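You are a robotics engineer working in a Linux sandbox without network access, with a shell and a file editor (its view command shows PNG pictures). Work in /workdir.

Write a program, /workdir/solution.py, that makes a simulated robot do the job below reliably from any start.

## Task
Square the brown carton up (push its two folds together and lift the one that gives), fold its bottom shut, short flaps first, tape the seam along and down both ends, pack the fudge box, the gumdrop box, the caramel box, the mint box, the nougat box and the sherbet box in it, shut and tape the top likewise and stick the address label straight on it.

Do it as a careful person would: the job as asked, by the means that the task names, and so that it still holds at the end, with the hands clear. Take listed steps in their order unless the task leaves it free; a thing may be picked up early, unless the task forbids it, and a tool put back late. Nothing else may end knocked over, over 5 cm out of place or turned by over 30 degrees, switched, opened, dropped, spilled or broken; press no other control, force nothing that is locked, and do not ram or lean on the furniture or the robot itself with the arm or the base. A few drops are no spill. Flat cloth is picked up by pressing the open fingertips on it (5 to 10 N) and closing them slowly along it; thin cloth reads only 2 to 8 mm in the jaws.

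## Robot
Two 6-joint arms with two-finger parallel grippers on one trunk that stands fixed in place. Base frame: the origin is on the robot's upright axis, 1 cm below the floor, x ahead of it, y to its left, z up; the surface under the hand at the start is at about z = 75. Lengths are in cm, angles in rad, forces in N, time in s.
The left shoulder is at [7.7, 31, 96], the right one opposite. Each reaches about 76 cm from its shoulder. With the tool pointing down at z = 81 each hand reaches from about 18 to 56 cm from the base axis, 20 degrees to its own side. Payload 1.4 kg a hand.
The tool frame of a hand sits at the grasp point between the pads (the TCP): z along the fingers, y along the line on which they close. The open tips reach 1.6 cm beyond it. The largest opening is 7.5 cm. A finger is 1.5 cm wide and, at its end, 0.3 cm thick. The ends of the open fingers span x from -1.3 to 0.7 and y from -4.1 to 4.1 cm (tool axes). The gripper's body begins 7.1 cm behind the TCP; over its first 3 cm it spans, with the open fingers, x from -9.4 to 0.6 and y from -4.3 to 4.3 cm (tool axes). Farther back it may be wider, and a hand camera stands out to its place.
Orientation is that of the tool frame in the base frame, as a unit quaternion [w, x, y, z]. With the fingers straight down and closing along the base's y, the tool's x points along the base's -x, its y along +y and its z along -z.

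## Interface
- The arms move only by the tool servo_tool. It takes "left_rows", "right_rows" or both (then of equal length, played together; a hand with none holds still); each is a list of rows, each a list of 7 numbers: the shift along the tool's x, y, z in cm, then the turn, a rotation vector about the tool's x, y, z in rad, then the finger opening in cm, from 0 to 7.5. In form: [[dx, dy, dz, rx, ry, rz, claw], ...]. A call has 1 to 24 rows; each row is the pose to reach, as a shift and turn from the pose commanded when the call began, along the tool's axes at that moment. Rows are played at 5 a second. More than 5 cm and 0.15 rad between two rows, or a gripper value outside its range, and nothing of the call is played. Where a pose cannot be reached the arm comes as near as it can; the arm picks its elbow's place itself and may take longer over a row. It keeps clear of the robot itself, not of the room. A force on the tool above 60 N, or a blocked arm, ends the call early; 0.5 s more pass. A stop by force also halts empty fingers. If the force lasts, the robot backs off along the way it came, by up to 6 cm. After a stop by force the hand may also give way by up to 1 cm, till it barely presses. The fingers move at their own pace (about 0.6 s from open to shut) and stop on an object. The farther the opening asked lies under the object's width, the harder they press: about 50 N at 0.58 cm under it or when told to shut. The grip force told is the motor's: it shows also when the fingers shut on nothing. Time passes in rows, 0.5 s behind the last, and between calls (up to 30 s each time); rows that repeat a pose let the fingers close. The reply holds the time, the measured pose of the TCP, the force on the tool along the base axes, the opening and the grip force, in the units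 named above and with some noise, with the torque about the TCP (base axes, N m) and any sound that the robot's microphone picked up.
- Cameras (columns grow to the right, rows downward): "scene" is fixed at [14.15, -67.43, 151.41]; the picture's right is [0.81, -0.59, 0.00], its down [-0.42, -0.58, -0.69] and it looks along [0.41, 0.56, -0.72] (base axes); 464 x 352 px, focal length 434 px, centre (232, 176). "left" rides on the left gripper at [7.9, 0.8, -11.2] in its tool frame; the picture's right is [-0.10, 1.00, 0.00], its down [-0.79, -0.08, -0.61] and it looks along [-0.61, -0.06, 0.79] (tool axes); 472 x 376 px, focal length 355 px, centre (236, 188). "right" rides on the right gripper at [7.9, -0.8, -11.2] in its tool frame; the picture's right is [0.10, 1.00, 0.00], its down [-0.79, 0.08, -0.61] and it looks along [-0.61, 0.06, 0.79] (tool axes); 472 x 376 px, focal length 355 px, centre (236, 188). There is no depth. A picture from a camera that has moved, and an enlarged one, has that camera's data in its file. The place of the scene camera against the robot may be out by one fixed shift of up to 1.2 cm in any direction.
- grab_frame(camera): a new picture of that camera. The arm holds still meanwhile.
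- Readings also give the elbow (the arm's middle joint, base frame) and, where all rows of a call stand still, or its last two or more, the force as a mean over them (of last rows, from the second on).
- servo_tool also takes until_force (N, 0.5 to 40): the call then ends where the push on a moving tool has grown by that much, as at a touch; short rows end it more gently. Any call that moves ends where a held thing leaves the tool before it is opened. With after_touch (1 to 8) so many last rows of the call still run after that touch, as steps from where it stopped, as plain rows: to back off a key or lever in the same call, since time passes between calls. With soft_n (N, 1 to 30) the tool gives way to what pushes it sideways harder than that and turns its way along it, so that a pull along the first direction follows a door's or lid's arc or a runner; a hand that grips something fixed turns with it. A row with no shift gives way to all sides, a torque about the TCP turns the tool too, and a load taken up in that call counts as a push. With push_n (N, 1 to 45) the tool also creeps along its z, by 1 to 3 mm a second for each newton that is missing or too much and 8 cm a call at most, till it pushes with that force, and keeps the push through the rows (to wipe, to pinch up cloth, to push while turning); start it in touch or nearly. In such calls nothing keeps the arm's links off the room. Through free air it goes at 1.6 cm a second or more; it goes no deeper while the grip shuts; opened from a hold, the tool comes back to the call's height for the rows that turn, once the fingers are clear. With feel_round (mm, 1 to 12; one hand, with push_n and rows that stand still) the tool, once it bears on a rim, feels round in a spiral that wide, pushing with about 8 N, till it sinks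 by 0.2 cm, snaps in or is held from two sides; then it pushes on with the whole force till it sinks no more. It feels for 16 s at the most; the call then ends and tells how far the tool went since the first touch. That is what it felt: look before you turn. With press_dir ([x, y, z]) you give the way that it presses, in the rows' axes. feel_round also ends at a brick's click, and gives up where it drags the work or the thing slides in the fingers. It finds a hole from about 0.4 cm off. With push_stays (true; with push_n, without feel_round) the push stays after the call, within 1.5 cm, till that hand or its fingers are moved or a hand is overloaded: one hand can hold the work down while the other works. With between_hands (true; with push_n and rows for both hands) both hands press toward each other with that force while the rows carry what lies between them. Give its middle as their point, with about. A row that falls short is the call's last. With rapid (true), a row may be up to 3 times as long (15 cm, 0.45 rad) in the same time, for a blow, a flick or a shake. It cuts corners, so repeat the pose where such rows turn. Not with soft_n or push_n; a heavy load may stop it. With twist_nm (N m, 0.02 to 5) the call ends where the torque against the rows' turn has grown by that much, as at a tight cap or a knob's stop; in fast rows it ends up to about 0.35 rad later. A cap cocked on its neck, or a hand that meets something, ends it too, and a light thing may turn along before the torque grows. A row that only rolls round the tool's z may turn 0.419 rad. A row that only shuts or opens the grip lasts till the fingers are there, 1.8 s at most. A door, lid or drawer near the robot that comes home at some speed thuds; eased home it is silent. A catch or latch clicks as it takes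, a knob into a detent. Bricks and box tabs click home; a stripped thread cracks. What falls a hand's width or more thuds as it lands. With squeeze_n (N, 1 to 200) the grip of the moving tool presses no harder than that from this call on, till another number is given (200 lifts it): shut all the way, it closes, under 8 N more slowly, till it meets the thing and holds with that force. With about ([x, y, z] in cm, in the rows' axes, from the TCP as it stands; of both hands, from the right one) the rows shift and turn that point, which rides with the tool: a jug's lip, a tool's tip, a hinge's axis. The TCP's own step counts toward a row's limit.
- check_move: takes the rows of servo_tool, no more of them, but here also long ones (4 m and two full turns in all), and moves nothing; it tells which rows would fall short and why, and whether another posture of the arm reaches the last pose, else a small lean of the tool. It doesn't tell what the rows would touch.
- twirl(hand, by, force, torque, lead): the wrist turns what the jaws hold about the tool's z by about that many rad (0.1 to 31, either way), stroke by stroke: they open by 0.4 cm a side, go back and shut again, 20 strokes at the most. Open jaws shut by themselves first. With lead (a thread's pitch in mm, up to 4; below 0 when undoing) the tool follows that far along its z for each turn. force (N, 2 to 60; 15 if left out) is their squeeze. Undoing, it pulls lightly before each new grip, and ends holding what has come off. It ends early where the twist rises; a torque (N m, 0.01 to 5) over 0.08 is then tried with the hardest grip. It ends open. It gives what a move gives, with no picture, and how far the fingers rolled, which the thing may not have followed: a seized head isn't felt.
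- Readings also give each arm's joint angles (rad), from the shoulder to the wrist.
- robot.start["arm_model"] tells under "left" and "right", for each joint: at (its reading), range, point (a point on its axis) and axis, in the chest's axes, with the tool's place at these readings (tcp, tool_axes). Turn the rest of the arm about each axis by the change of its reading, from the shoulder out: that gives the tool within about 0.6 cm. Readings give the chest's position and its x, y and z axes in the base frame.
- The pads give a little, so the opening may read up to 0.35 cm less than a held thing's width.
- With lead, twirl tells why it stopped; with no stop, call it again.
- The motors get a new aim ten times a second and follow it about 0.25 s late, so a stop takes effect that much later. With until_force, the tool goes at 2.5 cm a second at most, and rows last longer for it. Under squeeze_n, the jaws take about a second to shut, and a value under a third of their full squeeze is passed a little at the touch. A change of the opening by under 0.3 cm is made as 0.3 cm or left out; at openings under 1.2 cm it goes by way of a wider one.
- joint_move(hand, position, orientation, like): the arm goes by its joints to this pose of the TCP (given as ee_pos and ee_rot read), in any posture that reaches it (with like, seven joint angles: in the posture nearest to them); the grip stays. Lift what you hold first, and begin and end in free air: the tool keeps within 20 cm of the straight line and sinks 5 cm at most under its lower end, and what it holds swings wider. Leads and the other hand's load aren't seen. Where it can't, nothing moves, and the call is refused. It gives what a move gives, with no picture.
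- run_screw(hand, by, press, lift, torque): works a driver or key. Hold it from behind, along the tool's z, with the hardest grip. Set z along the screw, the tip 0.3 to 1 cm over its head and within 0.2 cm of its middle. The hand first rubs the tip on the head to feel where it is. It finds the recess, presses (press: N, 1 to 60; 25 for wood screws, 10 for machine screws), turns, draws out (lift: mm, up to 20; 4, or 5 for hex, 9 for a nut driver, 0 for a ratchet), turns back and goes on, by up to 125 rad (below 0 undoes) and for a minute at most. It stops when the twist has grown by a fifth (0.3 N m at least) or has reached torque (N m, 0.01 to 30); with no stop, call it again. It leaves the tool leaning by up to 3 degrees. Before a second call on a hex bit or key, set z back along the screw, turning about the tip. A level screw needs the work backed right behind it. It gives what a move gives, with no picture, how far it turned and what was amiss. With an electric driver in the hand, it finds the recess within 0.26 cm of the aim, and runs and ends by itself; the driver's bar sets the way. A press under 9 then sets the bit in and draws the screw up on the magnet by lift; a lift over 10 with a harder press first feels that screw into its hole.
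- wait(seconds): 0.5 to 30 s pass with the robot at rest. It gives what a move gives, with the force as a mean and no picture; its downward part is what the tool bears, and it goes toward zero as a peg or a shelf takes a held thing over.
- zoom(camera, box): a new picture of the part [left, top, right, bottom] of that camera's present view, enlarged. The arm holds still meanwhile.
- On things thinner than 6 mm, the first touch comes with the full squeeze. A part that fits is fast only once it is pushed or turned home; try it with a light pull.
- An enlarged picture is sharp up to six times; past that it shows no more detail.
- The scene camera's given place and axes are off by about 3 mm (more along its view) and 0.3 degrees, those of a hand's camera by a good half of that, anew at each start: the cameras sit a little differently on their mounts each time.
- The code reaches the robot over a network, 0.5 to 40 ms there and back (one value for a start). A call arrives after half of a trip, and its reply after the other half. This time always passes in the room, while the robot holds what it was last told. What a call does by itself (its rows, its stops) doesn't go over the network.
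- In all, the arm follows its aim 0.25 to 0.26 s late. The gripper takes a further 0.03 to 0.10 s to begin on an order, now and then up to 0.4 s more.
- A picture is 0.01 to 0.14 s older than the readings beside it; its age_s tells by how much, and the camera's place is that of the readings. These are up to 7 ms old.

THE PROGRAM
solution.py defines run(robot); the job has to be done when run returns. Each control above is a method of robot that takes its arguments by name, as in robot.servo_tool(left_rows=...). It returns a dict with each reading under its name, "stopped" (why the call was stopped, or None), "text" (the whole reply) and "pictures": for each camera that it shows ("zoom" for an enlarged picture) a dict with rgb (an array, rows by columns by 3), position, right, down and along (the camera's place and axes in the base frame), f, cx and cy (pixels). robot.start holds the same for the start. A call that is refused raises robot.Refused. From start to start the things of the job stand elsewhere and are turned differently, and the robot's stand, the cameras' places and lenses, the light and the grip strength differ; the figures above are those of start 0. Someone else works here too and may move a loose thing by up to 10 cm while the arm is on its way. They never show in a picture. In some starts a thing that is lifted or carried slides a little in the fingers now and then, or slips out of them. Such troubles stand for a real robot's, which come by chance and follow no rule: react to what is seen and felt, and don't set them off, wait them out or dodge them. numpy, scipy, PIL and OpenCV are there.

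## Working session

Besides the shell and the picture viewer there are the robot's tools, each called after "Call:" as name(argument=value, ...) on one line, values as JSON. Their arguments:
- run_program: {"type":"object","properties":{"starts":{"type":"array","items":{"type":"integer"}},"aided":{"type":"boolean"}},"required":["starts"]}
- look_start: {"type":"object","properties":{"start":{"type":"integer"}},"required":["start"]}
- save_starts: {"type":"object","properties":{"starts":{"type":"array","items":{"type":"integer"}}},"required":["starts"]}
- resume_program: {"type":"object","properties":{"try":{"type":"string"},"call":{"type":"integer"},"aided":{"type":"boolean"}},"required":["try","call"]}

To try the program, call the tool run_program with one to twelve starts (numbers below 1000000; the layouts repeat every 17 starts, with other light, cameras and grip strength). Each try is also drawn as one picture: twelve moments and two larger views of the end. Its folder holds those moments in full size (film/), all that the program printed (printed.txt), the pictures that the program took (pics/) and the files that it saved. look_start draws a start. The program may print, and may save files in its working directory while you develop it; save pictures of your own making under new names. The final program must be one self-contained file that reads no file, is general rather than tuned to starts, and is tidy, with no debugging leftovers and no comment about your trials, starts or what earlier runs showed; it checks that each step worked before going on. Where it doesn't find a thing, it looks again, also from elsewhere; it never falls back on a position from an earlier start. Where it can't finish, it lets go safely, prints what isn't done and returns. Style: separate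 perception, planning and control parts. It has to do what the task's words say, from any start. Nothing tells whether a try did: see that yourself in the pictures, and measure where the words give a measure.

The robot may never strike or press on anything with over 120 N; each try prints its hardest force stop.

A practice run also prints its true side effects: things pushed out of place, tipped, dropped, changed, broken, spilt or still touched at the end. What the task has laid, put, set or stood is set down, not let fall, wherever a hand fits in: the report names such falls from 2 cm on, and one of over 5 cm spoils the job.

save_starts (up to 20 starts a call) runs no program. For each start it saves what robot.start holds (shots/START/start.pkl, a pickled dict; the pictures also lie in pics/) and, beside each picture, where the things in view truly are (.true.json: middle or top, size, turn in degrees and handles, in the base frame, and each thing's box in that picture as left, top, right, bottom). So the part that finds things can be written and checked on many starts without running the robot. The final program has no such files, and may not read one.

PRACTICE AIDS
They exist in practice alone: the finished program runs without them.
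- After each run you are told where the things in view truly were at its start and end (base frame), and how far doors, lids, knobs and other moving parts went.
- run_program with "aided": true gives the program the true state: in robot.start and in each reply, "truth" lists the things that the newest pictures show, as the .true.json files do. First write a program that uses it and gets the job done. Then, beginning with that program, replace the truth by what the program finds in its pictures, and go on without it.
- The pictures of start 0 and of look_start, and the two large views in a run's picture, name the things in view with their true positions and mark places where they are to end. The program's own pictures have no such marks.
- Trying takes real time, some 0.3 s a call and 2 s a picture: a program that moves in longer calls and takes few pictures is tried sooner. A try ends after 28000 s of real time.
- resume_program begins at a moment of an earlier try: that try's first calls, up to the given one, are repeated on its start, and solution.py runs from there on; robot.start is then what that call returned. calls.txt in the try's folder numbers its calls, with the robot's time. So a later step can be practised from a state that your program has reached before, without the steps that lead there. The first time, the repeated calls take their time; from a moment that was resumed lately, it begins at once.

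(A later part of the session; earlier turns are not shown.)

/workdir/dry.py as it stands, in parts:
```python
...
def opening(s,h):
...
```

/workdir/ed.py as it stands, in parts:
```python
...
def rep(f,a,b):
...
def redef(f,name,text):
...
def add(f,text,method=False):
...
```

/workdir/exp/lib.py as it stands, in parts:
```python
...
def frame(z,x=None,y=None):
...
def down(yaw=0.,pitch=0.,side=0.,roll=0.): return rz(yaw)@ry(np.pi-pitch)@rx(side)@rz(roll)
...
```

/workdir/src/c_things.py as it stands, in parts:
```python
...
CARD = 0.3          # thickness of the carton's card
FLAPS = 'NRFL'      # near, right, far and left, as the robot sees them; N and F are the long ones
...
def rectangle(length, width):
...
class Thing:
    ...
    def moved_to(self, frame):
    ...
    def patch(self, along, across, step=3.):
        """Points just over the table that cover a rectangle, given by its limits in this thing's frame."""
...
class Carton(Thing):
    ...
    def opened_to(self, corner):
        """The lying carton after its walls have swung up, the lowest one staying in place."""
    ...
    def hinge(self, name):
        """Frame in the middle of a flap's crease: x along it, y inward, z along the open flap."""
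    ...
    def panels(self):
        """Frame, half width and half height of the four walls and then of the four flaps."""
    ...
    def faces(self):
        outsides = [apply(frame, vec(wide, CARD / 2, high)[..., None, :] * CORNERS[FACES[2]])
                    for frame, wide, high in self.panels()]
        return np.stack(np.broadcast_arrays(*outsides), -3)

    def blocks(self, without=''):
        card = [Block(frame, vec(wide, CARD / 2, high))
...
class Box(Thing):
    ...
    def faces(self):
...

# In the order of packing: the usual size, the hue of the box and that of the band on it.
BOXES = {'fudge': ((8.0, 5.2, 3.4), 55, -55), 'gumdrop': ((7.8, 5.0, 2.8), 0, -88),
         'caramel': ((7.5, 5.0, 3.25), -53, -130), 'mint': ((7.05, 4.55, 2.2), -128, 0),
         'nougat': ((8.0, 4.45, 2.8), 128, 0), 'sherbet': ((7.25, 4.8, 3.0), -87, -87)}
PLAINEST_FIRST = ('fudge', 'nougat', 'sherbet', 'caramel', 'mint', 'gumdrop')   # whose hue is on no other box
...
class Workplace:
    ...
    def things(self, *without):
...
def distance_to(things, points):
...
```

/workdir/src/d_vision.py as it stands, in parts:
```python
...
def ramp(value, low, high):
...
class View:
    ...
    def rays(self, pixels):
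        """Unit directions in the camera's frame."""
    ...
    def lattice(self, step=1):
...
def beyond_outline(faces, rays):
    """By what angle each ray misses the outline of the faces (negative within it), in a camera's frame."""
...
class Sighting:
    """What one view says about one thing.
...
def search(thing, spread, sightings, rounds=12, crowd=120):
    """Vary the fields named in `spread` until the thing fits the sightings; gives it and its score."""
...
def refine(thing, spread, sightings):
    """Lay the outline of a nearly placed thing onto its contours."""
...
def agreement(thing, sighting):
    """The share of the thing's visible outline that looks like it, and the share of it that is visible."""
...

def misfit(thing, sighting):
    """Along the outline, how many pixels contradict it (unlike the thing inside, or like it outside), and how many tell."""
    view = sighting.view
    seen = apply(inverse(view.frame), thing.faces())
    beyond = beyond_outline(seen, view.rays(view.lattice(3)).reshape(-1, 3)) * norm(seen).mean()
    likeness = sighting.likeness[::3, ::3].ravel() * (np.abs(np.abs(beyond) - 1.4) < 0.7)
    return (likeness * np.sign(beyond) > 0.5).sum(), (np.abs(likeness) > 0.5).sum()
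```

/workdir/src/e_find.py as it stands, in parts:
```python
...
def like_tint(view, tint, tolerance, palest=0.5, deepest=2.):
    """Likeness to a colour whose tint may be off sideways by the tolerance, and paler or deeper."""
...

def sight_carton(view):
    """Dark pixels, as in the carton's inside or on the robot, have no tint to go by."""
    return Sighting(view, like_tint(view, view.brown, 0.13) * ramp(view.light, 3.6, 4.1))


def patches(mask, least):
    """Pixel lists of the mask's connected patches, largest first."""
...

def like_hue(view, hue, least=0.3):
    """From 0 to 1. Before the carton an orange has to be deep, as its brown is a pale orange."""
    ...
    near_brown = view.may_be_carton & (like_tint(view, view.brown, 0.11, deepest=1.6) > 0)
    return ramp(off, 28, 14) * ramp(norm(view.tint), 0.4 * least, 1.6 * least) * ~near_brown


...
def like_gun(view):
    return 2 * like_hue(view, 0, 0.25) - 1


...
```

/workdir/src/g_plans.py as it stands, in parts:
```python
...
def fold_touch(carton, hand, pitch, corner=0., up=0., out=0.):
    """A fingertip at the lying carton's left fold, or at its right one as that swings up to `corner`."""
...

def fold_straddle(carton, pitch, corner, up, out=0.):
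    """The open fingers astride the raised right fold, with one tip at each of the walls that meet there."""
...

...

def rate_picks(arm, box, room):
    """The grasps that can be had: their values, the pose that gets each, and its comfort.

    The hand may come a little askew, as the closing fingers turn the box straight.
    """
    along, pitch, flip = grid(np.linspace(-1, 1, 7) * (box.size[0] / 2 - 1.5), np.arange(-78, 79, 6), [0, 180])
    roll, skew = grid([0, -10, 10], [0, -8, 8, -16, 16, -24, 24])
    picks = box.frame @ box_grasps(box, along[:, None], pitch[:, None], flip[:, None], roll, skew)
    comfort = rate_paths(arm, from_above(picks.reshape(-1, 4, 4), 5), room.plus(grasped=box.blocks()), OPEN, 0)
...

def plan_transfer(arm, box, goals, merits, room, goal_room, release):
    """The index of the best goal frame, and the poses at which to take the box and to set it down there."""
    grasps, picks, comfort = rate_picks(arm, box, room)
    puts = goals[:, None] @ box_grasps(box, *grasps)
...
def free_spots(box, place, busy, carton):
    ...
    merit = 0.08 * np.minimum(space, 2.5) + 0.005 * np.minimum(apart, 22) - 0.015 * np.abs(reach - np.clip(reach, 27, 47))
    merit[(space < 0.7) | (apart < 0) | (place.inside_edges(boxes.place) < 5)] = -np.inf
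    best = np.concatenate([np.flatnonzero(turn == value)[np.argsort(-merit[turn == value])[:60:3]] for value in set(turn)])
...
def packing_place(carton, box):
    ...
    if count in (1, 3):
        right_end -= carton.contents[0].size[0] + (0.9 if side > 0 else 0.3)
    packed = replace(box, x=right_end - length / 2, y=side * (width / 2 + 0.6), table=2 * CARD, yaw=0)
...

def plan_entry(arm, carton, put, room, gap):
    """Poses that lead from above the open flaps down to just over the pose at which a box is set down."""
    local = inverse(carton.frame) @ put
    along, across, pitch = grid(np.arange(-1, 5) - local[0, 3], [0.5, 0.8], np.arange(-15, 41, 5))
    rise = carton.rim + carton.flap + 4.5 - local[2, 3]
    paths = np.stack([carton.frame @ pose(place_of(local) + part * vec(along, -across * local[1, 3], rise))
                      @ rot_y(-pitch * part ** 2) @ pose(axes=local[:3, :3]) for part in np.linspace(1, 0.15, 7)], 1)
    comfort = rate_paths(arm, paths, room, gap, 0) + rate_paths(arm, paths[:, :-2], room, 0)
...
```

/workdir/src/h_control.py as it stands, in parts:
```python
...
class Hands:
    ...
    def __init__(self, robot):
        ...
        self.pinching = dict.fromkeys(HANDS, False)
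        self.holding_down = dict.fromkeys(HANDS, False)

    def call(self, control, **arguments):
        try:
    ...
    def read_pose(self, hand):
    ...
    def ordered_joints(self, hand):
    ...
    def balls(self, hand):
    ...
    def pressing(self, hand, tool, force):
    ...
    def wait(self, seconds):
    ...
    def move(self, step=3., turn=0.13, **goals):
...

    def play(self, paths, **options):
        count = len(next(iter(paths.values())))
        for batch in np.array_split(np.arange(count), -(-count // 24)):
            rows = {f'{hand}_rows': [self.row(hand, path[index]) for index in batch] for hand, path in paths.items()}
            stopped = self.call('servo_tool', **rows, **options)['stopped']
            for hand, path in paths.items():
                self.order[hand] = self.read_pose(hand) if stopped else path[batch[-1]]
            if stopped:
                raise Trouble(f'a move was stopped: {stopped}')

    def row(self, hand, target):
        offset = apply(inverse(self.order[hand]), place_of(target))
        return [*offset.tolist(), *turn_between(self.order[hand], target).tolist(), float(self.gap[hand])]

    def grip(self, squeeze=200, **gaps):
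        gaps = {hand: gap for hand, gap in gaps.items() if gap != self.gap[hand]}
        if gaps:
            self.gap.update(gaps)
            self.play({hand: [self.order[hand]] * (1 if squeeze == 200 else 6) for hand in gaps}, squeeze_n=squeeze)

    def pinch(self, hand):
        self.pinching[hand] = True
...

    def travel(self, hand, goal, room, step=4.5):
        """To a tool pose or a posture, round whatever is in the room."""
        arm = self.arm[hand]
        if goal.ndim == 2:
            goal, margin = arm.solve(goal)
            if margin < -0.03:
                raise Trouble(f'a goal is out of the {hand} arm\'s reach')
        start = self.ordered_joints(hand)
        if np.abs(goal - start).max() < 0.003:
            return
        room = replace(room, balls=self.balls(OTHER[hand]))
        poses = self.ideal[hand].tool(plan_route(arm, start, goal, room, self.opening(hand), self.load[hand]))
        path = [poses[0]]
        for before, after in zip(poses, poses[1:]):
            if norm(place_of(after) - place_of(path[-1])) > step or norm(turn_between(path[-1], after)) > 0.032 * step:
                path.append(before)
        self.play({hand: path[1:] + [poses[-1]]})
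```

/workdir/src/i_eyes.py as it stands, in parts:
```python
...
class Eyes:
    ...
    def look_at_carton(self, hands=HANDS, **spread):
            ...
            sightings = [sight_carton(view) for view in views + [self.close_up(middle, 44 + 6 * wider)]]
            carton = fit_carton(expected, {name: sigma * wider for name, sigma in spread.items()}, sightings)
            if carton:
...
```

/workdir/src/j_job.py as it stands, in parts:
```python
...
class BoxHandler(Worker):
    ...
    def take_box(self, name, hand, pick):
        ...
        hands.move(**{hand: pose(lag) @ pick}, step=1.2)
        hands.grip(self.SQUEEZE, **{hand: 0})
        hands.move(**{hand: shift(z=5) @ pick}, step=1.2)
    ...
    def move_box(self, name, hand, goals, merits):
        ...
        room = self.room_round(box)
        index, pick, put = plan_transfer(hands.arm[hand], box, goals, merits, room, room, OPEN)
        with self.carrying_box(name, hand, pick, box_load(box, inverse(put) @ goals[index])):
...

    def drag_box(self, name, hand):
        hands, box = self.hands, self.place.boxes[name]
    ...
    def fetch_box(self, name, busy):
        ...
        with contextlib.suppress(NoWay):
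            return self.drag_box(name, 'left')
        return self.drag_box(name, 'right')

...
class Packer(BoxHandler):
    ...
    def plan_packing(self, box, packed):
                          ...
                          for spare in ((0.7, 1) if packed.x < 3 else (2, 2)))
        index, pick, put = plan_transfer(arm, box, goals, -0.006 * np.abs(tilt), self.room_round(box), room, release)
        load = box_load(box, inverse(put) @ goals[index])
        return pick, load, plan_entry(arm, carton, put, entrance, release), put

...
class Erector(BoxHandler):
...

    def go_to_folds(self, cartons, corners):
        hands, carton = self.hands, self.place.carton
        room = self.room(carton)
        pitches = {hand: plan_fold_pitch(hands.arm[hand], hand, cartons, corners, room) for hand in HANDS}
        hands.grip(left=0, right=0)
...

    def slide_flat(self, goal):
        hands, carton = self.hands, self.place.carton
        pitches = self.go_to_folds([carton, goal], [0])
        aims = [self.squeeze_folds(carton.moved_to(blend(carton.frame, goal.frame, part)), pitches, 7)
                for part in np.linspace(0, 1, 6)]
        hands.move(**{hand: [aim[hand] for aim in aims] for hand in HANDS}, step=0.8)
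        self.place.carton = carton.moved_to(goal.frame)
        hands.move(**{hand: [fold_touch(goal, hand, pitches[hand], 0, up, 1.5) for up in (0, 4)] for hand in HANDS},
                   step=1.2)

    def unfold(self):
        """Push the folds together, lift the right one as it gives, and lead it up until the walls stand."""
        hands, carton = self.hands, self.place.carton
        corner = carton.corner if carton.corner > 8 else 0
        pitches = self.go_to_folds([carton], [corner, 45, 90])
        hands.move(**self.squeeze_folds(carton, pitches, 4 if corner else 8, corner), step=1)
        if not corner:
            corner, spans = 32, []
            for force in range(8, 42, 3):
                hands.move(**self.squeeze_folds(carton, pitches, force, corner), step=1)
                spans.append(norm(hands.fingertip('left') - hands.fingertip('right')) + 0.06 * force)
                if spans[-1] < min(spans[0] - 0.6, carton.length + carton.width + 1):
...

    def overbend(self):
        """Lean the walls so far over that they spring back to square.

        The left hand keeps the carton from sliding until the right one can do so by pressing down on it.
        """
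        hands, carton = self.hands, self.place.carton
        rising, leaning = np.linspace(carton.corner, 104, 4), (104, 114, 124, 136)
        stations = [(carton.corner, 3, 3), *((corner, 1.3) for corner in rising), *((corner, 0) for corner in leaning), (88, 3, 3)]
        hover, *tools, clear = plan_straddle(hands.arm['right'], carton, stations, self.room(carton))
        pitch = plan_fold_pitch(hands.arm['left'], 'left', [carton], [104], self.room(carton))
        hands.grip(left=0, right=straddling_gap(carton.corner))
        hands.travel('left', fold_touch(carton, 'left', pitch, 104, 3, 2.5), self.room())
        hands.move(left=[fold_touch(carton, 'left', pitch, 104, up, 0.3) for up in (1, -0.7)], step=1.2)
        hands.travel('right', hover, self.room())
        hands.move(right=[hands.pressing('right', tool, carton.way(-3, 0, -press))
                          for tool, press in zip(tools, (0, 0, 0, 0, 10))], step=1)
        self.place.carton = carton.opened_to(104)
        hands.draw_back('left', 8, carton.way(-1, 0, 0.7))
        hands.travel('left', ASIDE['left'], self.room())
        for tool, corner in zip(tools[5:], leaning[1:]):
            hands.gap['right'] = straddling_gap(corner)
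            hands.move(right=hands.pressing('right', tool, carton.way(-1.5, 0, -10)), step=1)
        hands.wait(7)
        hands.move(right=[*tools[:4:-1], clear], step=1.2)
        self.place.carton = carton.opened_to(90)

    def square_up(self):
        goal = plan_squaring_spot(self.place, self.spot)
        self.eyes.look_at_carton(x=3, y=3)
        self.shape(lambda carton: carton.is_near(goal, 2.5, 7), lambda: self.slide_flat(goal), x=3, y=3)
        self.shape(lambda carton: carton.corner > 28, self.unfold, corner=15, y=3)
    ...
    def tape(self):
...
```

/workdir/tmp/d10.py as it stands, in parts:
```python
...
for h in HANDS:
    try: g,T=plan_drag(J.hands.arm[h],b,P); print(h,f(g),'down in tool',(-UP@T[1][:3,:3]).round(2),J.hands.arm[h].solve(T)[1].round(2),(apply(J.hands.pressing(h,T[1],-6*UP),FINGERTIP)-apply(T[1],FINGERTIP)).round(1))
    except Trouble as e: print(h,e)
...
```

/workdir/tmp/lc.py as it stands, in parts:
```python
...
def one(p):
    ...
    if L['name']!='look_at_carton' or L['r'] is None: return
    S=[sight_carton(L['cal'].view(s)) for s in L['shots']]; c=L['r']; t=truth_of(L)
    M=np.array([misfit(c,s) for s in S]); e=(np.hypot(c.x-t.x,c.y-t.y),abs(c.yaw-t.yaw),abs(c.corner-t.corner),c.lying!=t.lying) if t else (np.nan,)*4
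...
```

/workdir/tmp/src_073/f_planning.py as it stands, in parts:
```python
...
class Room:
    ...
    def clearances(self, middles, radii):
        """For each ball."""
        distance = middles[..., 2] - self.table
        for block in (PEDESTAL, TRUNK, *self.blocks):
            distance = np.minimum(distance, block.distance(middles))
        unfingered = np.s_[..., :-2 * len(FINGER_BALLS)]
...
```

```bash
cd /workdir && export PYTHONPATH=$PYTHONPATH:. OMP_NUM_THREADS=1 OPENBLAS_NUM_THREADS=1
cp -r src tmp/src_075 && cat > tmp/e1.py <<'E'
from ed import *
# colours
rep('c_',"""'gumdrop': ((7.8, 5.0, 2.8), 0, -88),
         'caramel': ((7.5, 5.0, 3.25), -53, -130), 'mint': ((7.05, 4.55, 2.2), -128, 0),
         'nougat': ((8.0, 4.45, 2.8), 128, 0), 'sherbet': ((7.25, 4.8, 3.0), -87, -87)}""",
"""'gumdrop': ((7.8, 5.0, 2.8), RED, -88),
         'caramel': ((7.5, 5.0, 3.25), -51, -127), 'mint': ((7.05, 4.55, 2.2), -128, RED),
         'nougat': ((8.0, 4.45, 2.8), 128, RED), 'sherbet': ((7.25, 4.8, 3.0), -85, -85)}""")
rep('c_',"# In the order of packing: the usual size, the hue of the box and that of the band on it.\n","RED = -7\n# In the order of packing: the usual size, the hue of the box and that of the band on it.\n")
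rep('e_','def like_hue(view, hue, least=0.3):','def like_hue(view, hue, least=0.3, tolerance=22):')
rep('e_','ramp(off, 28, 14)','ramp(off, tolerance + 7, tolerance - 7)')
rep('e_','like_hue(view, 0, 0.25)','like_hue(view, RED, 0.25, 29)')
redef('e_','sight_carton','''
def sight_carton(view):
    """Dark pixels, as in the carton's inside or on the robot, have no tint to go by, and a deep brown may be tape."""
    likeness = np.maximum(like_tint(view, view.brown, 0.13), np.minimum(like_tint(view, view.brown, 0.3, 1.5, 4), 0))
    return Sighting(view, likeness * ramp(view.light, 3.6, 4.1))
''')
rep('d_v','view.rays(view.lattice(3)).reshape(-1, 3)) * norm(seen).mean()\n    likeness','view.rays(view.lattice(3)).reshape(-1, 3)) * np.percentile(norm(seen), 20)\n    likeness')
# sync
rep('h_',"        self.holding_down = dict.fromkeys(HANDS, False)\n","        self.holding_down = dict.fromkeys(HANDS, False)\n        self.adrift = set()\n")
redef('h_','play','''
    def play(self, paths, **options):
        count = len(next(iter(paths.values())))
        for batch in np.array_split(np.arange(count), -(-count // 24)):
            rows = {f'{hand}_rows': [self.row(hand, path[index]) for index in batch] for hand, path in paths.items()}
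            reply = self.call('servo_tool', **rows, **options)
            self.adrift.update(hand for hand in HANDS if reply['stopped'] or f'{hand} hand out of reach' in reply['text'])
            for hand, path in paths.items():
                self.order[hand] = self.read_pose(hand) if reply['stopped'] else path[batch[-1]]
            if reply['stopped']:
                raise Trouble(f'a move was cut short ({reply["stopped"]})')

    def aim_anew(self, hand, order):
        """After a stop or a shortfall, the pose from which the robot counts its rows is not known. This sets it."""
        x, y, z, w = Rotation.from_matrix(order[:3, :3]).as_quat().tolist()
        self.order[hand] = self.read_pose(hand)
        with contextlib.suppress(Trouble):
            if not self.call('joint_move', hand=hand, position=place_of(order).tolist(), orientation=[w, x, y, z])['stopped']:
                self.order[hand] = order
                self.adrift.remove(hand)
''')
redef('h_','grip','''
    def grip(self, **gaps):
        gaps = {hand: gap for hand, gap in gaps.items() if gap != self.gap[hand]}
        if gaps:
            self.gap.update(gaps)
            self.play({hand: [self.order[hand]] for hand in gaps}, squeeze_n=200)

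    def grip_gently(self, hand, squeeze):
        """Under 8 N the fingers shut slowly, so they meet the thing with that force first."""
        self.gap[hand] = 0
        for force in (7, squeeze):
            self.play({hand: [self.order[hand]] * 3}, squeeze_n=force)
''')
redef('h_','travel','''
    def travel(self, hand, goal, room, step=4.5):
        """To a tool pose or a posture, round whatever is in the room."""
        arm = self.arm[hand]
        if goal.ndim == 2:
            goal, margin = arm.solve(goal)
            if margin < -0.03:
                raise Trouble(f'a goal is out of the {hand} arm\\'s reach')
        if hand in self.adrift:
            self.aim_anew(hand, self.read_pose(hand))
        start, goal = np.clip([self.ordered_joints(hand), goal], *JOINT_RANGE)
        if np.abs(goal - start).max() < 0.003:
            return
        room = replace(room, balls=self.balls(OTHER[hand]))
        poses = self.ideal[hand].tool(plan_route(arm, start, goal, room, self.opening(hand), self.load[hand]))
        path = [poses[0]]
        for before, after in zip(poses, poses[1:]):
            if norm(place_of(after) - place_of(path[-1])) > step or norm(turn_between(path[-1], after)) > 0.032 * step:
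                path.append(before)
        self.play({hand: path[1:] + [poses[-1]]})
        if hand in self.adrift:
            if norm(place_of(poses[-1] - self.read_pose(hand))) > 4:
                raise Trouble(f'the {hand} arm fell short of its goal')
            self.aim_anew(hand, poses[-1])
''')
rep('j_',"hands.grip(self.SQUEEZE, **{hand: 0})","hands.grip_gently(hand, self.SQUEEZE)")
# the robot's own body
rep('f_',"""        distance = middles[..., 2] - self.table
        for block in (PEDESTAL, TRUNK, *self.blocks):
""","""        distance = np.minimum.reduce([middles[..., 2] - self.table, PEDESTAL.distance(middles) - 1.8, TRUNK.distance(middles)])
        for block in self.blocks:
""")
# sliding the flat carton
redef('g_','straddling_gap','''
def fold_clasp(carton, hand, pitch, up=0., out=0.):
    """The open hand with its outer finger's pad at a fold of the flat carton, and the other finger above it."""
    side = SIDE[hand]
    outer = carton.frame @ shift(side * ((carton.length + carton.width) / 2 + CARD + out), 0, up) @ rot_y(side * 20)
    return outer @ shift(-side * OPEN / 2) @ rot_z(90) @ rot_y(180 - pitch) @ pose(-FINGERTIP)
''')
redef('g_','fold_straddle','''
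STRADDLE_GAP = 5.2


def fold_straddle(carton, pitch, corner, up, gap, out=0.):
    """The open fingers astride the raised right fold, with the inner one's tip over the upper wall.

    At the straddling gap the outer one's tip is at the right wall.
    """
    lean, slope = 38, np.clip(corner, 52, 104)
    fold = carton.length / 2 + carton.width * (cos(corner) - cos(carton.corner) / 2) + CARD
    along = fold - (STRADDLE_GAP * sin(lean) - up) * cos(slope) / sin(slope) - STRADDLE_GAP * cos(lean)
    inner = carton.frame @ shift(along + out, 0, carton.width * sin(corner) + 2 * CARD + up)
    return inner @ rot_y(lean - 20 * ramp(corner, 104, 136)) @ shift(gap / 2) @ rot_z(90) @ rot_y(180 - pitch) @ pose(-FINGERTIP)
''')
redef('g_','plan_straddle','')
redef('g_','plan_fold_pitch','''
def plan_fold_pitch(arm, poses, room, gap, liked=15):
    """The forward pitch at which a hand keeps its fold within reach; `poses` gives its poses for a pitch."""
    pitches = np.arange(-25, 51, 5)
    comfort = rate_paths(arm, np.stack(poses(pitches), 1), room, gap)
    return pitches[best_of(comfort - 0.003 * np.abs(pitches - liked), 'reach the carton\\'s fold')]
''')
redef('j_','go_to_folds','')
redef('j_','slide_flat','''
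    def slide_flat(self, goal):
        """Between two pads, which grip the card where the fingers' outsides would slip."""
        hands, carton = self.hands, self.place.carton
        ways = [carton.moved_to(blend(carton.frame, goal.frame, part)) for part in np.linspace(0, 1, 6)]
        stations = [(carton, 4, 1.5), (carton, -0.3, 1.5), *((way, -0.3) for way in ways), (goal, 0, 1.5), (goal, 4, 1.5)]
        paths, aims, pull = {}, {}, 2 * unit(goal.place - carton.place)
        for hand in HANDS:
            pitch = plan_fold_pitch(hands.arm[hand], lambda pitch: [fold_clasp(way, hand, pitch, up, 1.5) for way in (carton, goal)
                                                                    for up in (4, 0.5)], self.room(carton), OPEN, 0)
            paths[hand] = [fold_clasp(way, hand, pitch, *offsets) for way, *offsets in stations]
            aims[hand] = [hands.pressing(hand, tool, way.way(-7 * SIDE[hand], 0, -1) + pull * (way is not ways[0]))
                          for tool, way in zip(paths[hand][2:], ways)]
        hands.grip(left=OPEN, right=OPEN)
        for hand in HANDS:
            hands.travel(hand, paths[hand][0], self.room())
        hands.move(**{hand: paths[hand][1] for hand in HANDS}, step=1.2)
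        hands.move(**aims, step=0.8)
        self.place.carton = ways[-1]
        hands.move(**{hand: paths[hand][-2:] for hand in HANDS}, step=1.2)
''')
rep('j_',"""        pitches = self.go_to_folds([carton], [corner, 45, 90])
""","""        pitches = {hand: self.fold_pitch(hand, (corner, 45, 90)) for hand in HANDS}
        hands.grip(left=0, right=0)
        for hand in HANDS:
            hands.travel(hand, fold_touch(carton, hand, pitches[hand], corner, 4, 1.5), self.room())
        hands.move(**{hand: fold_touch(carton, hand, pitches[hand], corner, -0.5, 1.5) for hand in HANDS}, step=1.2)
""")
rep('j_','''    def slide_flat(self, goal):''','''    def fold_pitch(self, hand, corners):
        carton = self.place.carton
        return plan_fold_pitch(self.hands.arm[hand], lambda pitch: [fold_touch(carton, hand, pitch, corner, up, 1.5)
                                                                    for corner in corners for up in (4, 0.5)], self.room(carton), 0)

    def slide_flat(self, goal):''')
redef('j_','overbend','''
    def overbend(self):
        """Lean the walls so far over that they spring back to square.

        The left hand keeps the carton from sliding until the right one can do so by pressing down on it.
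        """
        hands, carton = self.hands, self.place.carton
        stations = [(carton.corner, 3, STRADDLE_GAP, 3), *((corner, 1.6, STRADDLE_GAP) for corner in np.linspace(carton.corner, 104, 4)),
                    (104, 0, STRADDLE_GAP), *((corner, 0, OPEN) for corner in (104, 114, 124, 136)), (88, 3, OPEN, 3)]
        pitch = plan_fold_pitch(hands.arm['right'], lambda pitch: [fold_straddle(carton, pitch, *station) for station in stations],
                                self.room(carton), OPEN, 5)
        hover, *tools, clear = (fold_straddle(carton, pitch, *station) for station in stations)
        rising, leaning, pitch = tools[:5], tools[5:], self.fold_pitch('left', [104])
        hands.grip(left=0, right=STRADDLE_GAP)
        hands.travel('left', fold_touch(carton, 'left', pitch, 104, 3, 2.5), self.room())
        hands.move(left=[fold_touch(carton, 'left', pitch, 104, up, 0.3) for up in (1, -0.7)], step=1.2)
        hands.travel('right', hover, self.room())
        self.place.carton = carton.opened_to(104)
        for tool, press in zip(rising, (0, 0, 0, 0, 10)):
            hands.insist(right=hands.pressing('right', tool, carton.way(-3, 0, -press)), step=1)
        hands.gap['right'] = OPEN
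        hands.insist(right=hands.pressing('right', leaning[0], carton.way(-1, 0, -12)), step=1)
        hands.draw_back('left', 8, carton.way(-1, 0, 0.7))
        hands.travel('left', ASIDE['left'], self.room())
        hands.move(right=[hands.pressing('right', tool, carton.way(-1, 0, -press)) for tool, press in zip(leaning[1:], (12, 11, 10))],
                   step=0.8)
        hands.wait(7)
        hands.move(right=[*leaning[:0:-1], clear], step=1.2)
        self.place.carton = carton.opened_to(90)
''')
rep('h_','''    def play(self''','''    def insist(self, **goals):
        """A move of open fingers. The robot stops it if card that was between both pads comes free; it then goes on."""
        try:
            self.move(**goals)
        except Trouble as trouble:
            if 'left the tool' not in str(trouble):
                raise
            self.move(**goals)

    def play(self''')
# packing
rep('g_',"right_end -= carton.contents[0].size[0] + (0.9 if side > 0 else 0.3)","right_end -= carton.contents[0].size[0] + (1.5 if side > 0 else 0.9)")
rep('g_',"""    paths = np.stack([carton.frame @ pose(place_of(local) + part * vec(along, -across * local[1, 3], rise))
                      @ rot_y(-pitch * part ** 2) @ pose(axes=local[:3, :3]) for part in np.linspace(1, 0.15, 7)], 1)""",
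"""    paths = np.stack([carton.frame @ pose(place_of(local) + part * vec(along, -across * local[1, 3], rise))
                      @ rot_y(-pitch * part ** 2) @ pose(axes=local[:3, :3]) for part in np.linspace(1, 0, 7)], 1)""")
rep('g_',"    local = inverse(carton.frame) @ put\n","    local = inverse(carton.frame) @ shift(z=drop) @ put\n")
rep('g_','''def plan_entry(arm, carton, put, room, gap):
    """Poses that lead from above the open flaps down to just over the pose at which a box is set down."""''','''def plan_entry(arm, carton, put, drop, room, gap):
    """Poses that lead from above the open flaps down to `drop` over the pose at which a box is set down."""''')
rep('j_',"plan_entry(arm, carton, put, entrance, release), put","plan_entry(arm, carton, put, max(1.8, 4.4 - packed.table), entrance, release), put")
rep('g_','def rate_picks(arm, box, room):','def rate_picks(arm, box, room, neat=True):')
rep('g_',"    The hand may come a little askew, as the closing fingers turn the box straight.\n","    The hand may come askew, as the closing fingers turn the box straight; for a neat grasp, only a little.\n")
rep('g_',"    roll, skew = grid([0, -10, 10], [0, -8, 8, -16, 16, -24, 24])\n","    roll, skew = grid([0], [0, -8, 8]) if neat else grid([0, -10, 10], [0, -8, 8, -16, 16, -24, 24])\n")
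rep('g_',"def plan_transfer(arm, box, goals, merits, room, goal_room, release):","def plan_transfer(arm, box, goals, merits, room, goal_room, release, neat):")
rep('g_',"grasps, picks, comfort = rate_picks(arm, box, room)","grasps, picks, comfort = rate_picks(arm, box, room, neat)")
rep('j_',"goals, merits, room, room, OPEN)","goals, merits, room, room, OPEN, neat=False)")
rep('j_',"self.room_round(box), room, release)","self.room_round(box), room, release, neat=True)")
rep('g_',"""    merit[(space < 0.7) |""","""    merit -= 0.25 * ramp(PEDESTAL.distance(boxes.place + 11 * UP - 15 * unit(vec(x - 6, y - 30, 0))), 5, 0)     # room for the camera
    merit[(space < 0.7) |""")
redef('g_','plan_drag','''
def plan_nudge(arm, box, place):
    """Where to push a box that is too far away, and the poses of the fingertip; the first and last are above it."""
    heading, far = grid(np.arange(-80, 81, 10), [4, 7])
    toward = bearing([6 - box.x, 30 - box.y]) + heading
    ways = vec(cos(toward), sin(toward), 0)
    along, across = np.abs(cos(toward - box.yaw)), np.abs(sin(toward - box.yaw))
    behind = 0.5 + 0.5 / np.maximum(along / box.size[0], across / box.size[1])
    goals = replace(box, x=box.x + far * ways[:, 0], y=box.y + far * ways[:, 1])
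    space = distance_to(place.things(box), goals.patch((-4, 4), (-3, 3))).min(1)
    merit = far * cos(heading) + 4 * np.minimum(space, 2) + 12 * np.where(along > 0.9, along, across)
    rooms = [room_of(place)] * 2 + [room_of(place, box)] * 3
    for index in np.argsort(-merit)[:14]:
        frames = [pose(box.place + (ahead - behind[index]) * ways[index] + up * UP)
                  for ahead, up in ((-2, 6), (-2, 1), (far[index], 1), (far[index] - 1.5, 1), (far[index] - 1.5, 6))]
        with contextlib.suppress(NoWay):
            return box.moved_to(goals.frame[index]), plan_touch(arm, frames, rooms, -0.1 * UP)
    raise NoWay('there is no way to push the box nearer')
''')
redef('j_','drag_box','''
    def nudge_box(self, name, hand):
        hands = self.hands
        goal, (hover, *tools) = plan_nudge(hands.arm[hand], self.place.boxes[name], self.place)
        hands.travel(OTHER[hand], REST[OTHER[hand]], self.room())
        hands.grip(**{hand: 0})
        hands.travel(hand, hover, self.room())
        self.place.boxes[name] = goal
        hands.move(**{hand: tools}, step=0.8)
''')
rep('j_',"self.drag_box(name, 'left')","self.nudge_box(name, 'left')"); rep('j_',"self.drag_box(name, 'right')","self.nudge_box(name, 'right')")
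E
python tmp/e1.py && cat dry.py tmp/dry_more.py && (time python tmp/lc.py 06 07) 2>&1 | tail -40
```

```text
"""kinematic dry run with perfect perception: dry.py [layouts] (from=step)"""
from tmp.g2 import *
import S, traceback
from fake import Fake
from multiprocessing import Pool
S.lag=S.dbg=S.tc=S.tips=lambda *a,**k:""; OUT=[]; S.print=lambda *a,**k:OUT.append(' '.join(map(str,a))) if str(a[0]).startswith(('Trying','!')) else None
class V:
    def __init__(s,F): s.frame=F
Eyes.view=lambda s,cam,box=None:V(s.hands.tool(cam)@hand_camera(cam))
Eyes.still_there=lambda *a:True
def lac(s,hands=HANDS,**k):
    c=s.place.carton; v=[]
    for h in hands:
        if not s.hands.busy(h) and s.hands.load[h] is None: v+=s.glance(h,c.faces().reshape(-1,3).mean(0),(36,52),v) or OUT.append('noview') or []
    return c
Eyes.look_at_carton=lac
def lf(s,thing,find,hands,height):
    v=[]
    for h in hands: v+=s.glance(h,thing.faces().reshape(-1,3).mean(0),np.add((18,30),height),v,steepness=30) or s.glance(h,thing.faces().reshape(-1,3).mean(0),np.add((28,45),height),v,steepness=30)
    if not v: OUT.append('noview '+type(thing).__name__)
    return thing
Eyes.look_for=lf
Eyes.close_up=lambda *a:None
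S.find_laid_label=lambda e,v:e if len(v)>1 else OUT.append('noview laid') or e
S.tape_depths=lambda c,v:np.ones(1) if len(v)>2 else OUT.append('noview tape') or np.ones(1)
exec(open('/workdir/tmp/dry_more.py').read())
_op=Hands.opening
def opening(s,h):
    fr=sys._getframe(1); n=fr.f_code.co_name
    return fr.f_locals['box'].size[1] if 'box' in fr.f_locals else 2.1 if 'gun' in n else .3 if n=='pinch' else _op(s,h)
Hands.opening=opening
def one(n):
    del OUT[:]; R=Fake(n%17); J=S.JOB=Job(R); P=workplace(n); J.place.__dict__.update(P.__dict__); J.eyes.overview=V(pose(R.start['pictures']['scene']['position'])); J.dev={}; t0=time.time(); what=''
    try:
        for h in HANDS: J.hands.travel(h,REST[h],Room(84))
        J.eyes.survey=lambda:None
        for i,(what,step) in enumerate(J.steps()): step()
    except Exception as e: OUT.append(f'FAILED {what} {e!r} '+' < '.join(f'{f.name}:{f.lineno}' for f in traceback.extract_tb(e.__traceback__)[::-1][:5])); J.hands.robot=None; del J.eyes.survey; J.eyes.overview=None; save(f'tmp/dry/fail{n}.pkl',J)
    return f'{n} {f(J.spot) if J.spot else ""} {time.time()-t0:.0f}s '+'; '.join(dict.fromkeys(OUT)).replace('Trying again: ','~')
if __name__=='__main__':
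    for o in Pool(2).imap(one,[int(a) for a in sys.argv[1:]] or range(17)): print(o,flush=True)
80 good misfit pct [0.01 0.04 0.06 0.12]
0.025 061:13@0408 [0.05 0.01 0.01] [0.  3.2 3.  1. ] BAD
0.044 062:13@0397 [0.   0.01 0.13] [0.8 0.2 0.2 1. ] BAD
0.048 074:3@0665 [0.04 0.07 0.  ] [0.1 0.2 1.9 0. ] 
0.050 068:13@0553 [0.08 0.  ] [0.2 1.3 3.1 0. ] 
0.050 068:13@0529 [0.09 0.  ] [0.2 1.  2.7 0. ] 
0.053 074:3@0417 [0.09 0.  ] [0.3 0.7 3.9 0. ] 
0.054 068:13@0616 [0.09 0.  ] [0.2 1.3 3.  0. ] 
0.058 074:3@0395 [0.14 0.01 0.  ] [0.4 0.5 2.4 0. ] 
0.058 068:13@0592 [0.1 0. ] [0.2 1.4 3.2 0. ] 
0.076 068:13@0472 [0.13 0.  ] [0.2 1.1 2.9 0. ] 
0.082 065:13@0423 [0.11 0.11 0.  ] [0.3 0.4 1.2 0. ] 
0.084 062:13@0413 [0.1  0.15 0.  ] [0.3 0.  2.4 0. ] 
0.091 067:13@0444 [0.15 0.  ] [0.2 0.9 2.9 0. ] 
0.099 068:13@0448 [0.16 0.  ] [0.2 0.9 2.6 0. ] 
0.122 074:3@0438 [0.19 0.  ] [0.2 0.2 4.  0. ] 
0.132 074:4@0260 [0.13 0.03 0.16 0.15 0.1  0.25] [ 1.   2.8 26.2  0. ] BAD
0.151 074:4@0215 [0.22 0.08 0.12] [ 1.9  0.1 26.2  0. ] BAD
0.160 074:5@0202 [0.11 0.22 0.18] [ 1.4  2.7 58.2  0. ] BAD
0.166 074:5@0516 [0.13 0.18 0.22] [ 3.1 54.  85.8  1. ] BAD
0.173 074:4@0237 [0.12 0.15 0.23 0.22 0.1  0.26] [ 0.9  0.  26.9  0. ] BAD
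0.211 074:5@0250 [0.12 0.3  0.23] [ 3.  59.1 62.5  1. ] BAD
0.220 074:5@0436 [0.11 0.29 0.29] [ 3.1 66.5 77.   1. ] BAD
0.223 074:5@0290 [0.13 0.22 0.27 0.29 0.2  0.28] [ 3.1 40.5 56.9  1. ] BAD
0.223 074:5@0234 [0.14 0.28 0.28] [ 1.7 47.4 71.8  1. ] BAD
0.226 074:5@0275 [0.16 0.27 0.25] [ 3.3 60.4 50.5  1. ] BAD
0.228 074:5@0264 [0.13 0.28 0.26] [ 3.1 47.5 65.6  1. ] BAD
0.241 074:5@0368 [0.13 0.38 0.22] [ 3.1 54.7 74.6  1. ] BAD
0.268 074:5@0305 [0.28 0.27 0.24] [ 4.7 58.  55.8  1. ] BAD
0.278 074:5@0224 [0.22 0.35 0.31 0.24 0.29 0.3 ] [ 2.7 45.1 68.5  1. ] BAD

real	0m3.648s
user	0m4.962s
sys	0m0.888s
```

```bash
cd /workdir && export PYTHONPATH=$PYTHONPATH:. OMP_NUM_THREADS=1 OPENBLAS_NUM_THREADS=1 && python lk.py 074:3 438 395 L
```

```text
(no output)
```

View /workdir/tmp/m.png

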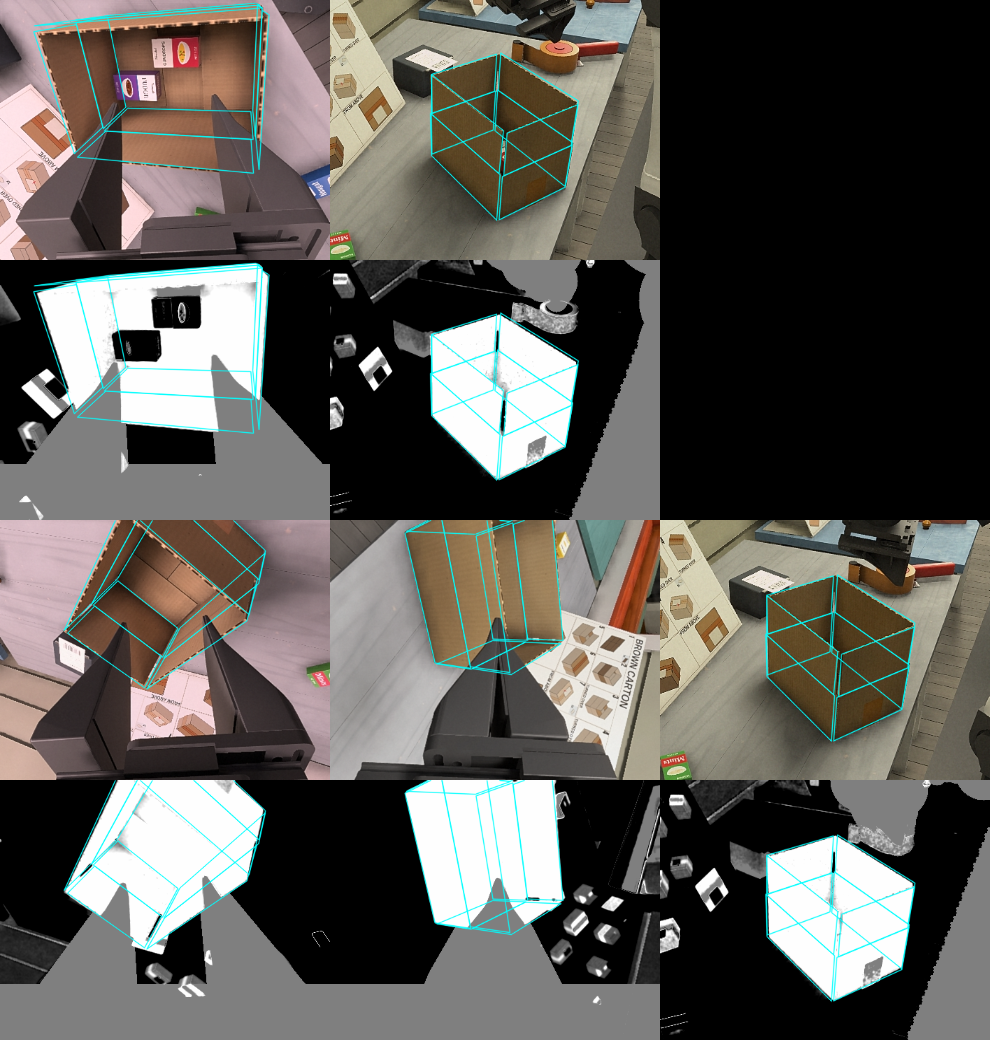

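```bash
cd /workdir && export PYTHONPATH=$PYTHONPATH:. OMP_NUM_THREADS=1 OPENBLAS_NUM_THREADS=1 && cat > tmp/e2.py <<'E'
from ed import *
redef('e_','fit_carton','''
def carton_spread(expected, given, wider):
    """By how much each measure may be off. Once a fit has failed, every flap is in doubt."""
    spread = dict(x=1.5, y=1.5, yaw=4, corner=0.05 if expected.other_end_shut else 2)
    if not expected.lying:
        spread.update({name: 2 * wider for name in FLAPS if wider > 1 or (name in 'NF' and getattr(expected, name) < 15)})
    return {name: sigma * wider for name, sigma in {**spread, **given}.items()}


def fit_carton(expected, spread, sightings):
    """The carton that fits the sightings best, or None if they contradict even that one's outline."""
    carton, _ = search(expected, spread, sightings, rounds=6 + 2 * len(spread))
    carton = refine(carton, {name: min(sigma, 0.5 if name in ('x', 'y') else 2) for name, sigma in spread.items()}, sightings)
    match, visible = np.transpose([agreement(carton, sighting) for sighting in sightings])
    against, telling = np.sum([misfit(carton, sighting) for sighting in sightings], 0)
    if visible.sum() < 0.3 or match @ visible < 0.75 * visible.sum() or against > 0.1 * telling:
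        return None
    return replace(carton, N=min(carton.N, 90), F=min(carton.F, 90))
''')
redef('i_','look_at_carton','''
    def look_at_carton(self, hands=HANDS, or_else=(), **spread):
        """Fit the carton anew; `spread` tells by how much its place and angles may differ from the belief.

        If the belief does not fit, the states `or_else` are tried as well.
        """
        belief, views = self.place.carton, []
        middle = belief.faces().reshape(-1, 3).mean(0)
        for wider in (1, 2, 4):
            for hand in hands:
                views += self.glance(hand, middle, np.add((34, 50), 2 * wider), views)
            sightings = [sight_carton(view) for view in views[-4:] + [self.close_up(middle, 44 + 6 * wider)]]
            for expected in (belief, *or_else):
                carton = fit_carton(expected, carton_spread(expected, spread, wider), sightings)
                if carton:
                    self.place.carton = carton
                    return carton
        raise Trouble('the carton is not as it should be')
''')
E
python tmp/e2.py; cat > tmp/rc.py <<'E'
"""replay logged carton looks with the present fit: rc.py RUN.."""
from tmp.lc import *
def flaps_true(L,c):
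    t=true_carton(L['truth']); R=L['G'][:3,:3]@true_carton.R; A=t[3]; e='t' if c.other_end_shut else 'b'; o={}
    for w,v in (('f',R[:,1]),('b',-R[:,1]),('r',R[:,0]),('l',-R[:,0])):
        n=max(FLAPS,key=lambda n:-c.hinge(n)[:3,1]@v); o[n]=A.get(w+e,np.nan)
    return o
def one(p):
    L=restore(p)
    if L.get('name')!='look_at_carton': return
    t=truth_of(L); b=L['before'].carton; k={a:v for a,v in L['k'].items() if a!='or_else'}
    if t is None: return
    if b.other_end_shut: b=replace(b,corner=t.corner)
    ends=[i for i,s in enumerate(L['shots']) if s.camera=='scene']
    for j,w in enumerate((1,2,4)):
        e=ends[min(j,len(ends)-1)]; S=[sight_carton(L['cal'].view(s)) for s in [s for s in L['shots'][:e] if s.camera!='scene'][-4:]+[L['shots'][e]]]
        for x in (b,*L['k'].get('or_else',())):
            c=fit_carton(x,carton_spread(x,k,w),S)
            if c: break
        if c: break
    tag=p[5:].replace('_start',':').replace('/look','@')[:-4]
    if not c: return tag,w,None,None
    M=np.sum([misfit(c,s) for s in S],0); F=flaps_true(L,c)
    return tag,w,M[0]/M[1],np.array([np.hypot(c.x-t.x,c.y-t.y),c.yaw-t.yaw,c.corner-t.corner]+[getattr(c,n)-F[n] for n in FLAPS])
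if __name__=='__main__':
    R=[r for r in Pool(2).map(one,sorted(p for a in sys.argv[1:] for p in glob.glob(f'runs/{a.replace(":","_start")}{"" if ":" in a else "*"}/look*.pkl')),1) if r]
    E=np.abs([r[3] for r in R if r[2] is not None]); print(len(R),'err pct 50/90',np.nanpercentile(E,[50,90],axis=0).round(1).tolist())
    for r in R:
        if r[2] is None: print(r[0],'rejected',end='; ')
        elif r[1]>1 or r[2]>.05 or (np.abs(r[3])>[1,3.5,5,7,9,7,9]).any(): print(r[0],'w',r[1],'%.2f'%r[2],r[3].round(1))
E
time python tmp/rc.py 065 066 067 068 069 07[0-3] 074:0 074:2 074:3 074:4
```

```text
53 err pct 50/90 [[0.2, 0.4, 0.1, 0.4, 0.8, 0.6, 0.1], [0.3, 1.0, 0.9, 1.6, 3.4, 1.5, 1.3]]
065:13@0423 w 1 0.08 [ 0.2  0.6  1.3  0.1  0.   1.4 -0.1]
067:13@0444 w 1 0.09 [ 0.2 -0.5  0.1 -0.5  0.   1.2 -0.1]
068:13@0448 w 1 0.09 [ 0.2 -0.7 -0.  -0.8  0.   1.6 -0.1]
068:13@0472 w 1 0.07 [ 0.2 -0.8  0.   0.   0.   0.7 -0.1]
068:13@0592 w 1 0.05 [ 0.2 -0.3  0.1 -0.1  0.   0.8 -0.1]
068:13@0616 w 1 0.05 [ 0.1 -0.   0.1  1.3  0.  -0.6 -0.1]
074:3@0395 w 1 0.06 [ 0.2 -0.7  2.5 -1.6 -0.9  1.4 -1.2]
074:3@0438 w 2 0.07 [ 0.3  0.2 -0.   9.6 -1.  -0.3 22.5]
074:4@0215 w 2 0.02 [ 0.2  0.2  0.7 -0.3  0.   0.   0. ]
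074:4@0237 w 4 0.00 [ 0.1  0.2  1.1 -0.3  0.   0.   0. ]
074:4@0260 w 4 0.01 [ 0.3  0.4  0.6 -0.3  0.   0.   0. ]
real	0m25.953s
user	0m48.331s
sys	0m2.100s
```

```bash
cd /workdir && export PYTHONPATH=$PYTHONPATH:. OMP_NUM_THREADS=1 OPENBLAS_NUM_THREADS=1 && python - <<'E'
from ed import *
rep('d_v',"(np.abs(np.abs(beyond) - 1.4) < 0.7)","(np.abs(np.abs(beyond) - 1.7) < 0.5)")
E
python tmp/lc.py 06 07 | head -14; python lk.py 068:13 448 L
```

```text
80 good misfit pct [0.01 0.04 0.05 0.12]
0.007 061:13@0408 [0.01 0.   0.  ] [0.  3.2 3.  1. ] BAD
0.039 062:13@0397 [0.01 0.01 0.12] [0.8 0.2 0.2 1. ] BAD
0.041 068:13@0553 [0.07 0.  ] [0.2 1.3 3.1 0. ] 
0.044 074:3@0417 [0.08 0.  ] [0.3 0.7 3.9 0. ] 
0.047 068:13@0616 [0.08 0.  ] [0.2 1.3 3.  0. ] 
0.049 068:13@0529 [0.08 0.  ] [0.2 1.  2.7 0. ] 
0.051 068:13@0592 [0.09 0.  ] [0.2 1.4 3.2 0. ] 
0.056 074:3@0395 [0.15 0.01 0.  ] [0.4 0.5 2.4 0. ] 
0.069 068:13@0472 [0.12 0.  ] [0.2 1.1 2.9 0. ] 
0.078 065:13@0423 [0.1  0.12 0.  ] [0.3 0.4 1.2 0. ] 
0.083 062:13@0413 [0.1  0.16 0.  ] [0.3 0.  2.4 0. ] 
0.092 067:13@0444 [0.16 0.01] [0.2 0.9 2.9 0. ] 
0.100 068:13@0448 [0.17 0.  ] [0.2 0.9 2.6 0. ] 
```

View /workdir/tmp/m.png

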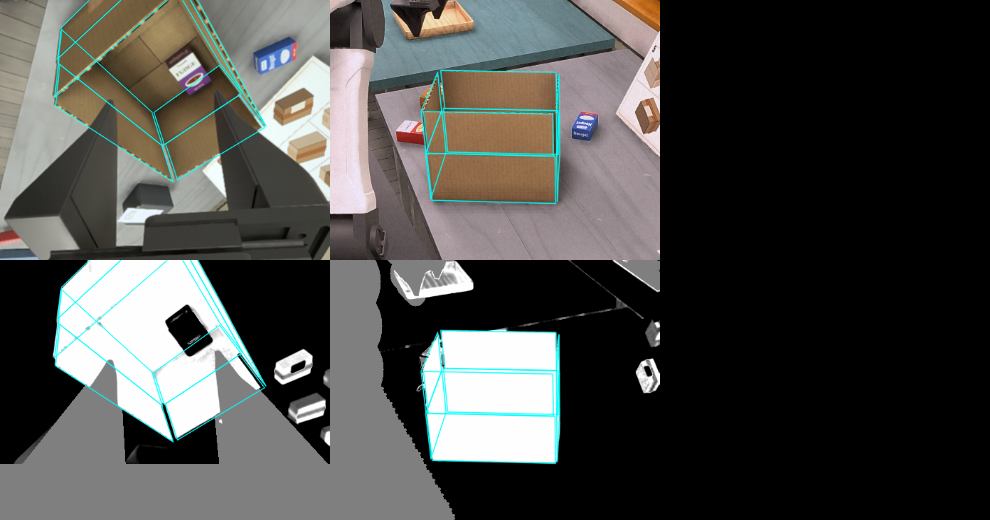

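```bash
cd /workdir && export PYTHONPATH=$PYTHONPATH:. OMP_NUM_THREADS=1 OPENBLAS_NUM_THREADS=1 && python - <<'E'
from ed import *
redef('d_v','misfit','''
def misfit(thing, sighting):
    """Beside the outline, how many pixels contradict it (unlike the thing inside, or like it outside), and how many tell."""
    view, likeness = sighting.view, sighting.likeness[::3, ::3]
    seen = apply(inverse(view.frame), thing.faces())
    inside = beyond_outline(seen, view.rays(view.lattice(3)).reshape(-1, 3)).reshape(likeness.shape) < 0
    inside = cv2.morphologyEx(inside.astype(np.uint8), cv2.MORPH_CLOSE, np.ones((5, 5)))
    depth = np.subtract(*(cv2.distanceTransform(mask, cv2.DIST_L2, 3) for mask in (inside, 1 - inside)))
    likeness = likeness * (np.abs(np.abs(depth) * 3 * np.percentile(norm(seen), 20) / view.focal - 1.4) < 0.7)
    return (likeness * np.sign(depth) < -0.5).sum(), (np.abs(likeness) > 0.5).sum()
''')
rep('c_',"""                    for frame, wide, high in self.panels()]
        return np.stack(""","""                    for frame, wide, high in self.panels()]
        if self.other_end_shut and not self.lying:
            outsides.append(apply(self.frame, rectangle(self.length, self.width)))
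        return np.stack(""")
E
python tmp/lc.py 06 07 | head -14;  python tmp/rc.py 065 066 067 068 069 07[0-3] 074:0 074:2 074:3 074:4
```

```text
80 good misfit pct [0.01 0.02 0.02 0.04]
0.025 061:13@0408 [0.01 0.03 0.03] [0.  3.2 3.  1. ] BAD
0.087 062:13@0397 [0.01 0.03 0.2 ] [0.8 0.2 0.2 1. ] BAD
0.212 074:4@0260 [0.21 0.07 0.21 0.28 0.18 0.31] [ 1.   2.8 26.2  0. ] BAD
0.241 074:4@0215 [0.31 0.18 0.2 ] [ 1.9  0.1 26.2  0. ] BAD
0.254 074:5@0516 [0.2  0.29 0.3 ] [ 3.1 54.  85.8  1. ] BAD
0.262 074:4@0237 [0.18 0.21 0.31 0.37 0.21 0.34] [ 0.9  0.  26.9  0. ] BAD
0.287 074:5@0202 [0.26 0.34 0.27] [ 1.4  2.7 58.2  0. ] BAD
53 err pct 50/90 [[0.2, 0.4, 0.1, 0.3, 0.8, 0.6, 0.1], [0.3, 1.0, 0.9, 1.3, 3.4, 1.6, 1.3]]
074:4@0215 w 2 0.03 [ 0.2  0.2  0.7 -0.3  0.   0.   0. ]
074:4@0237 w 4 0.00 [ 0.1  0.2  1.1 -0.3  0.   0.   0. ]
074:4@0260 w 4 0.01 [ 0.3  0.4  0.6 -0.3  0.   0.   0. ]
```

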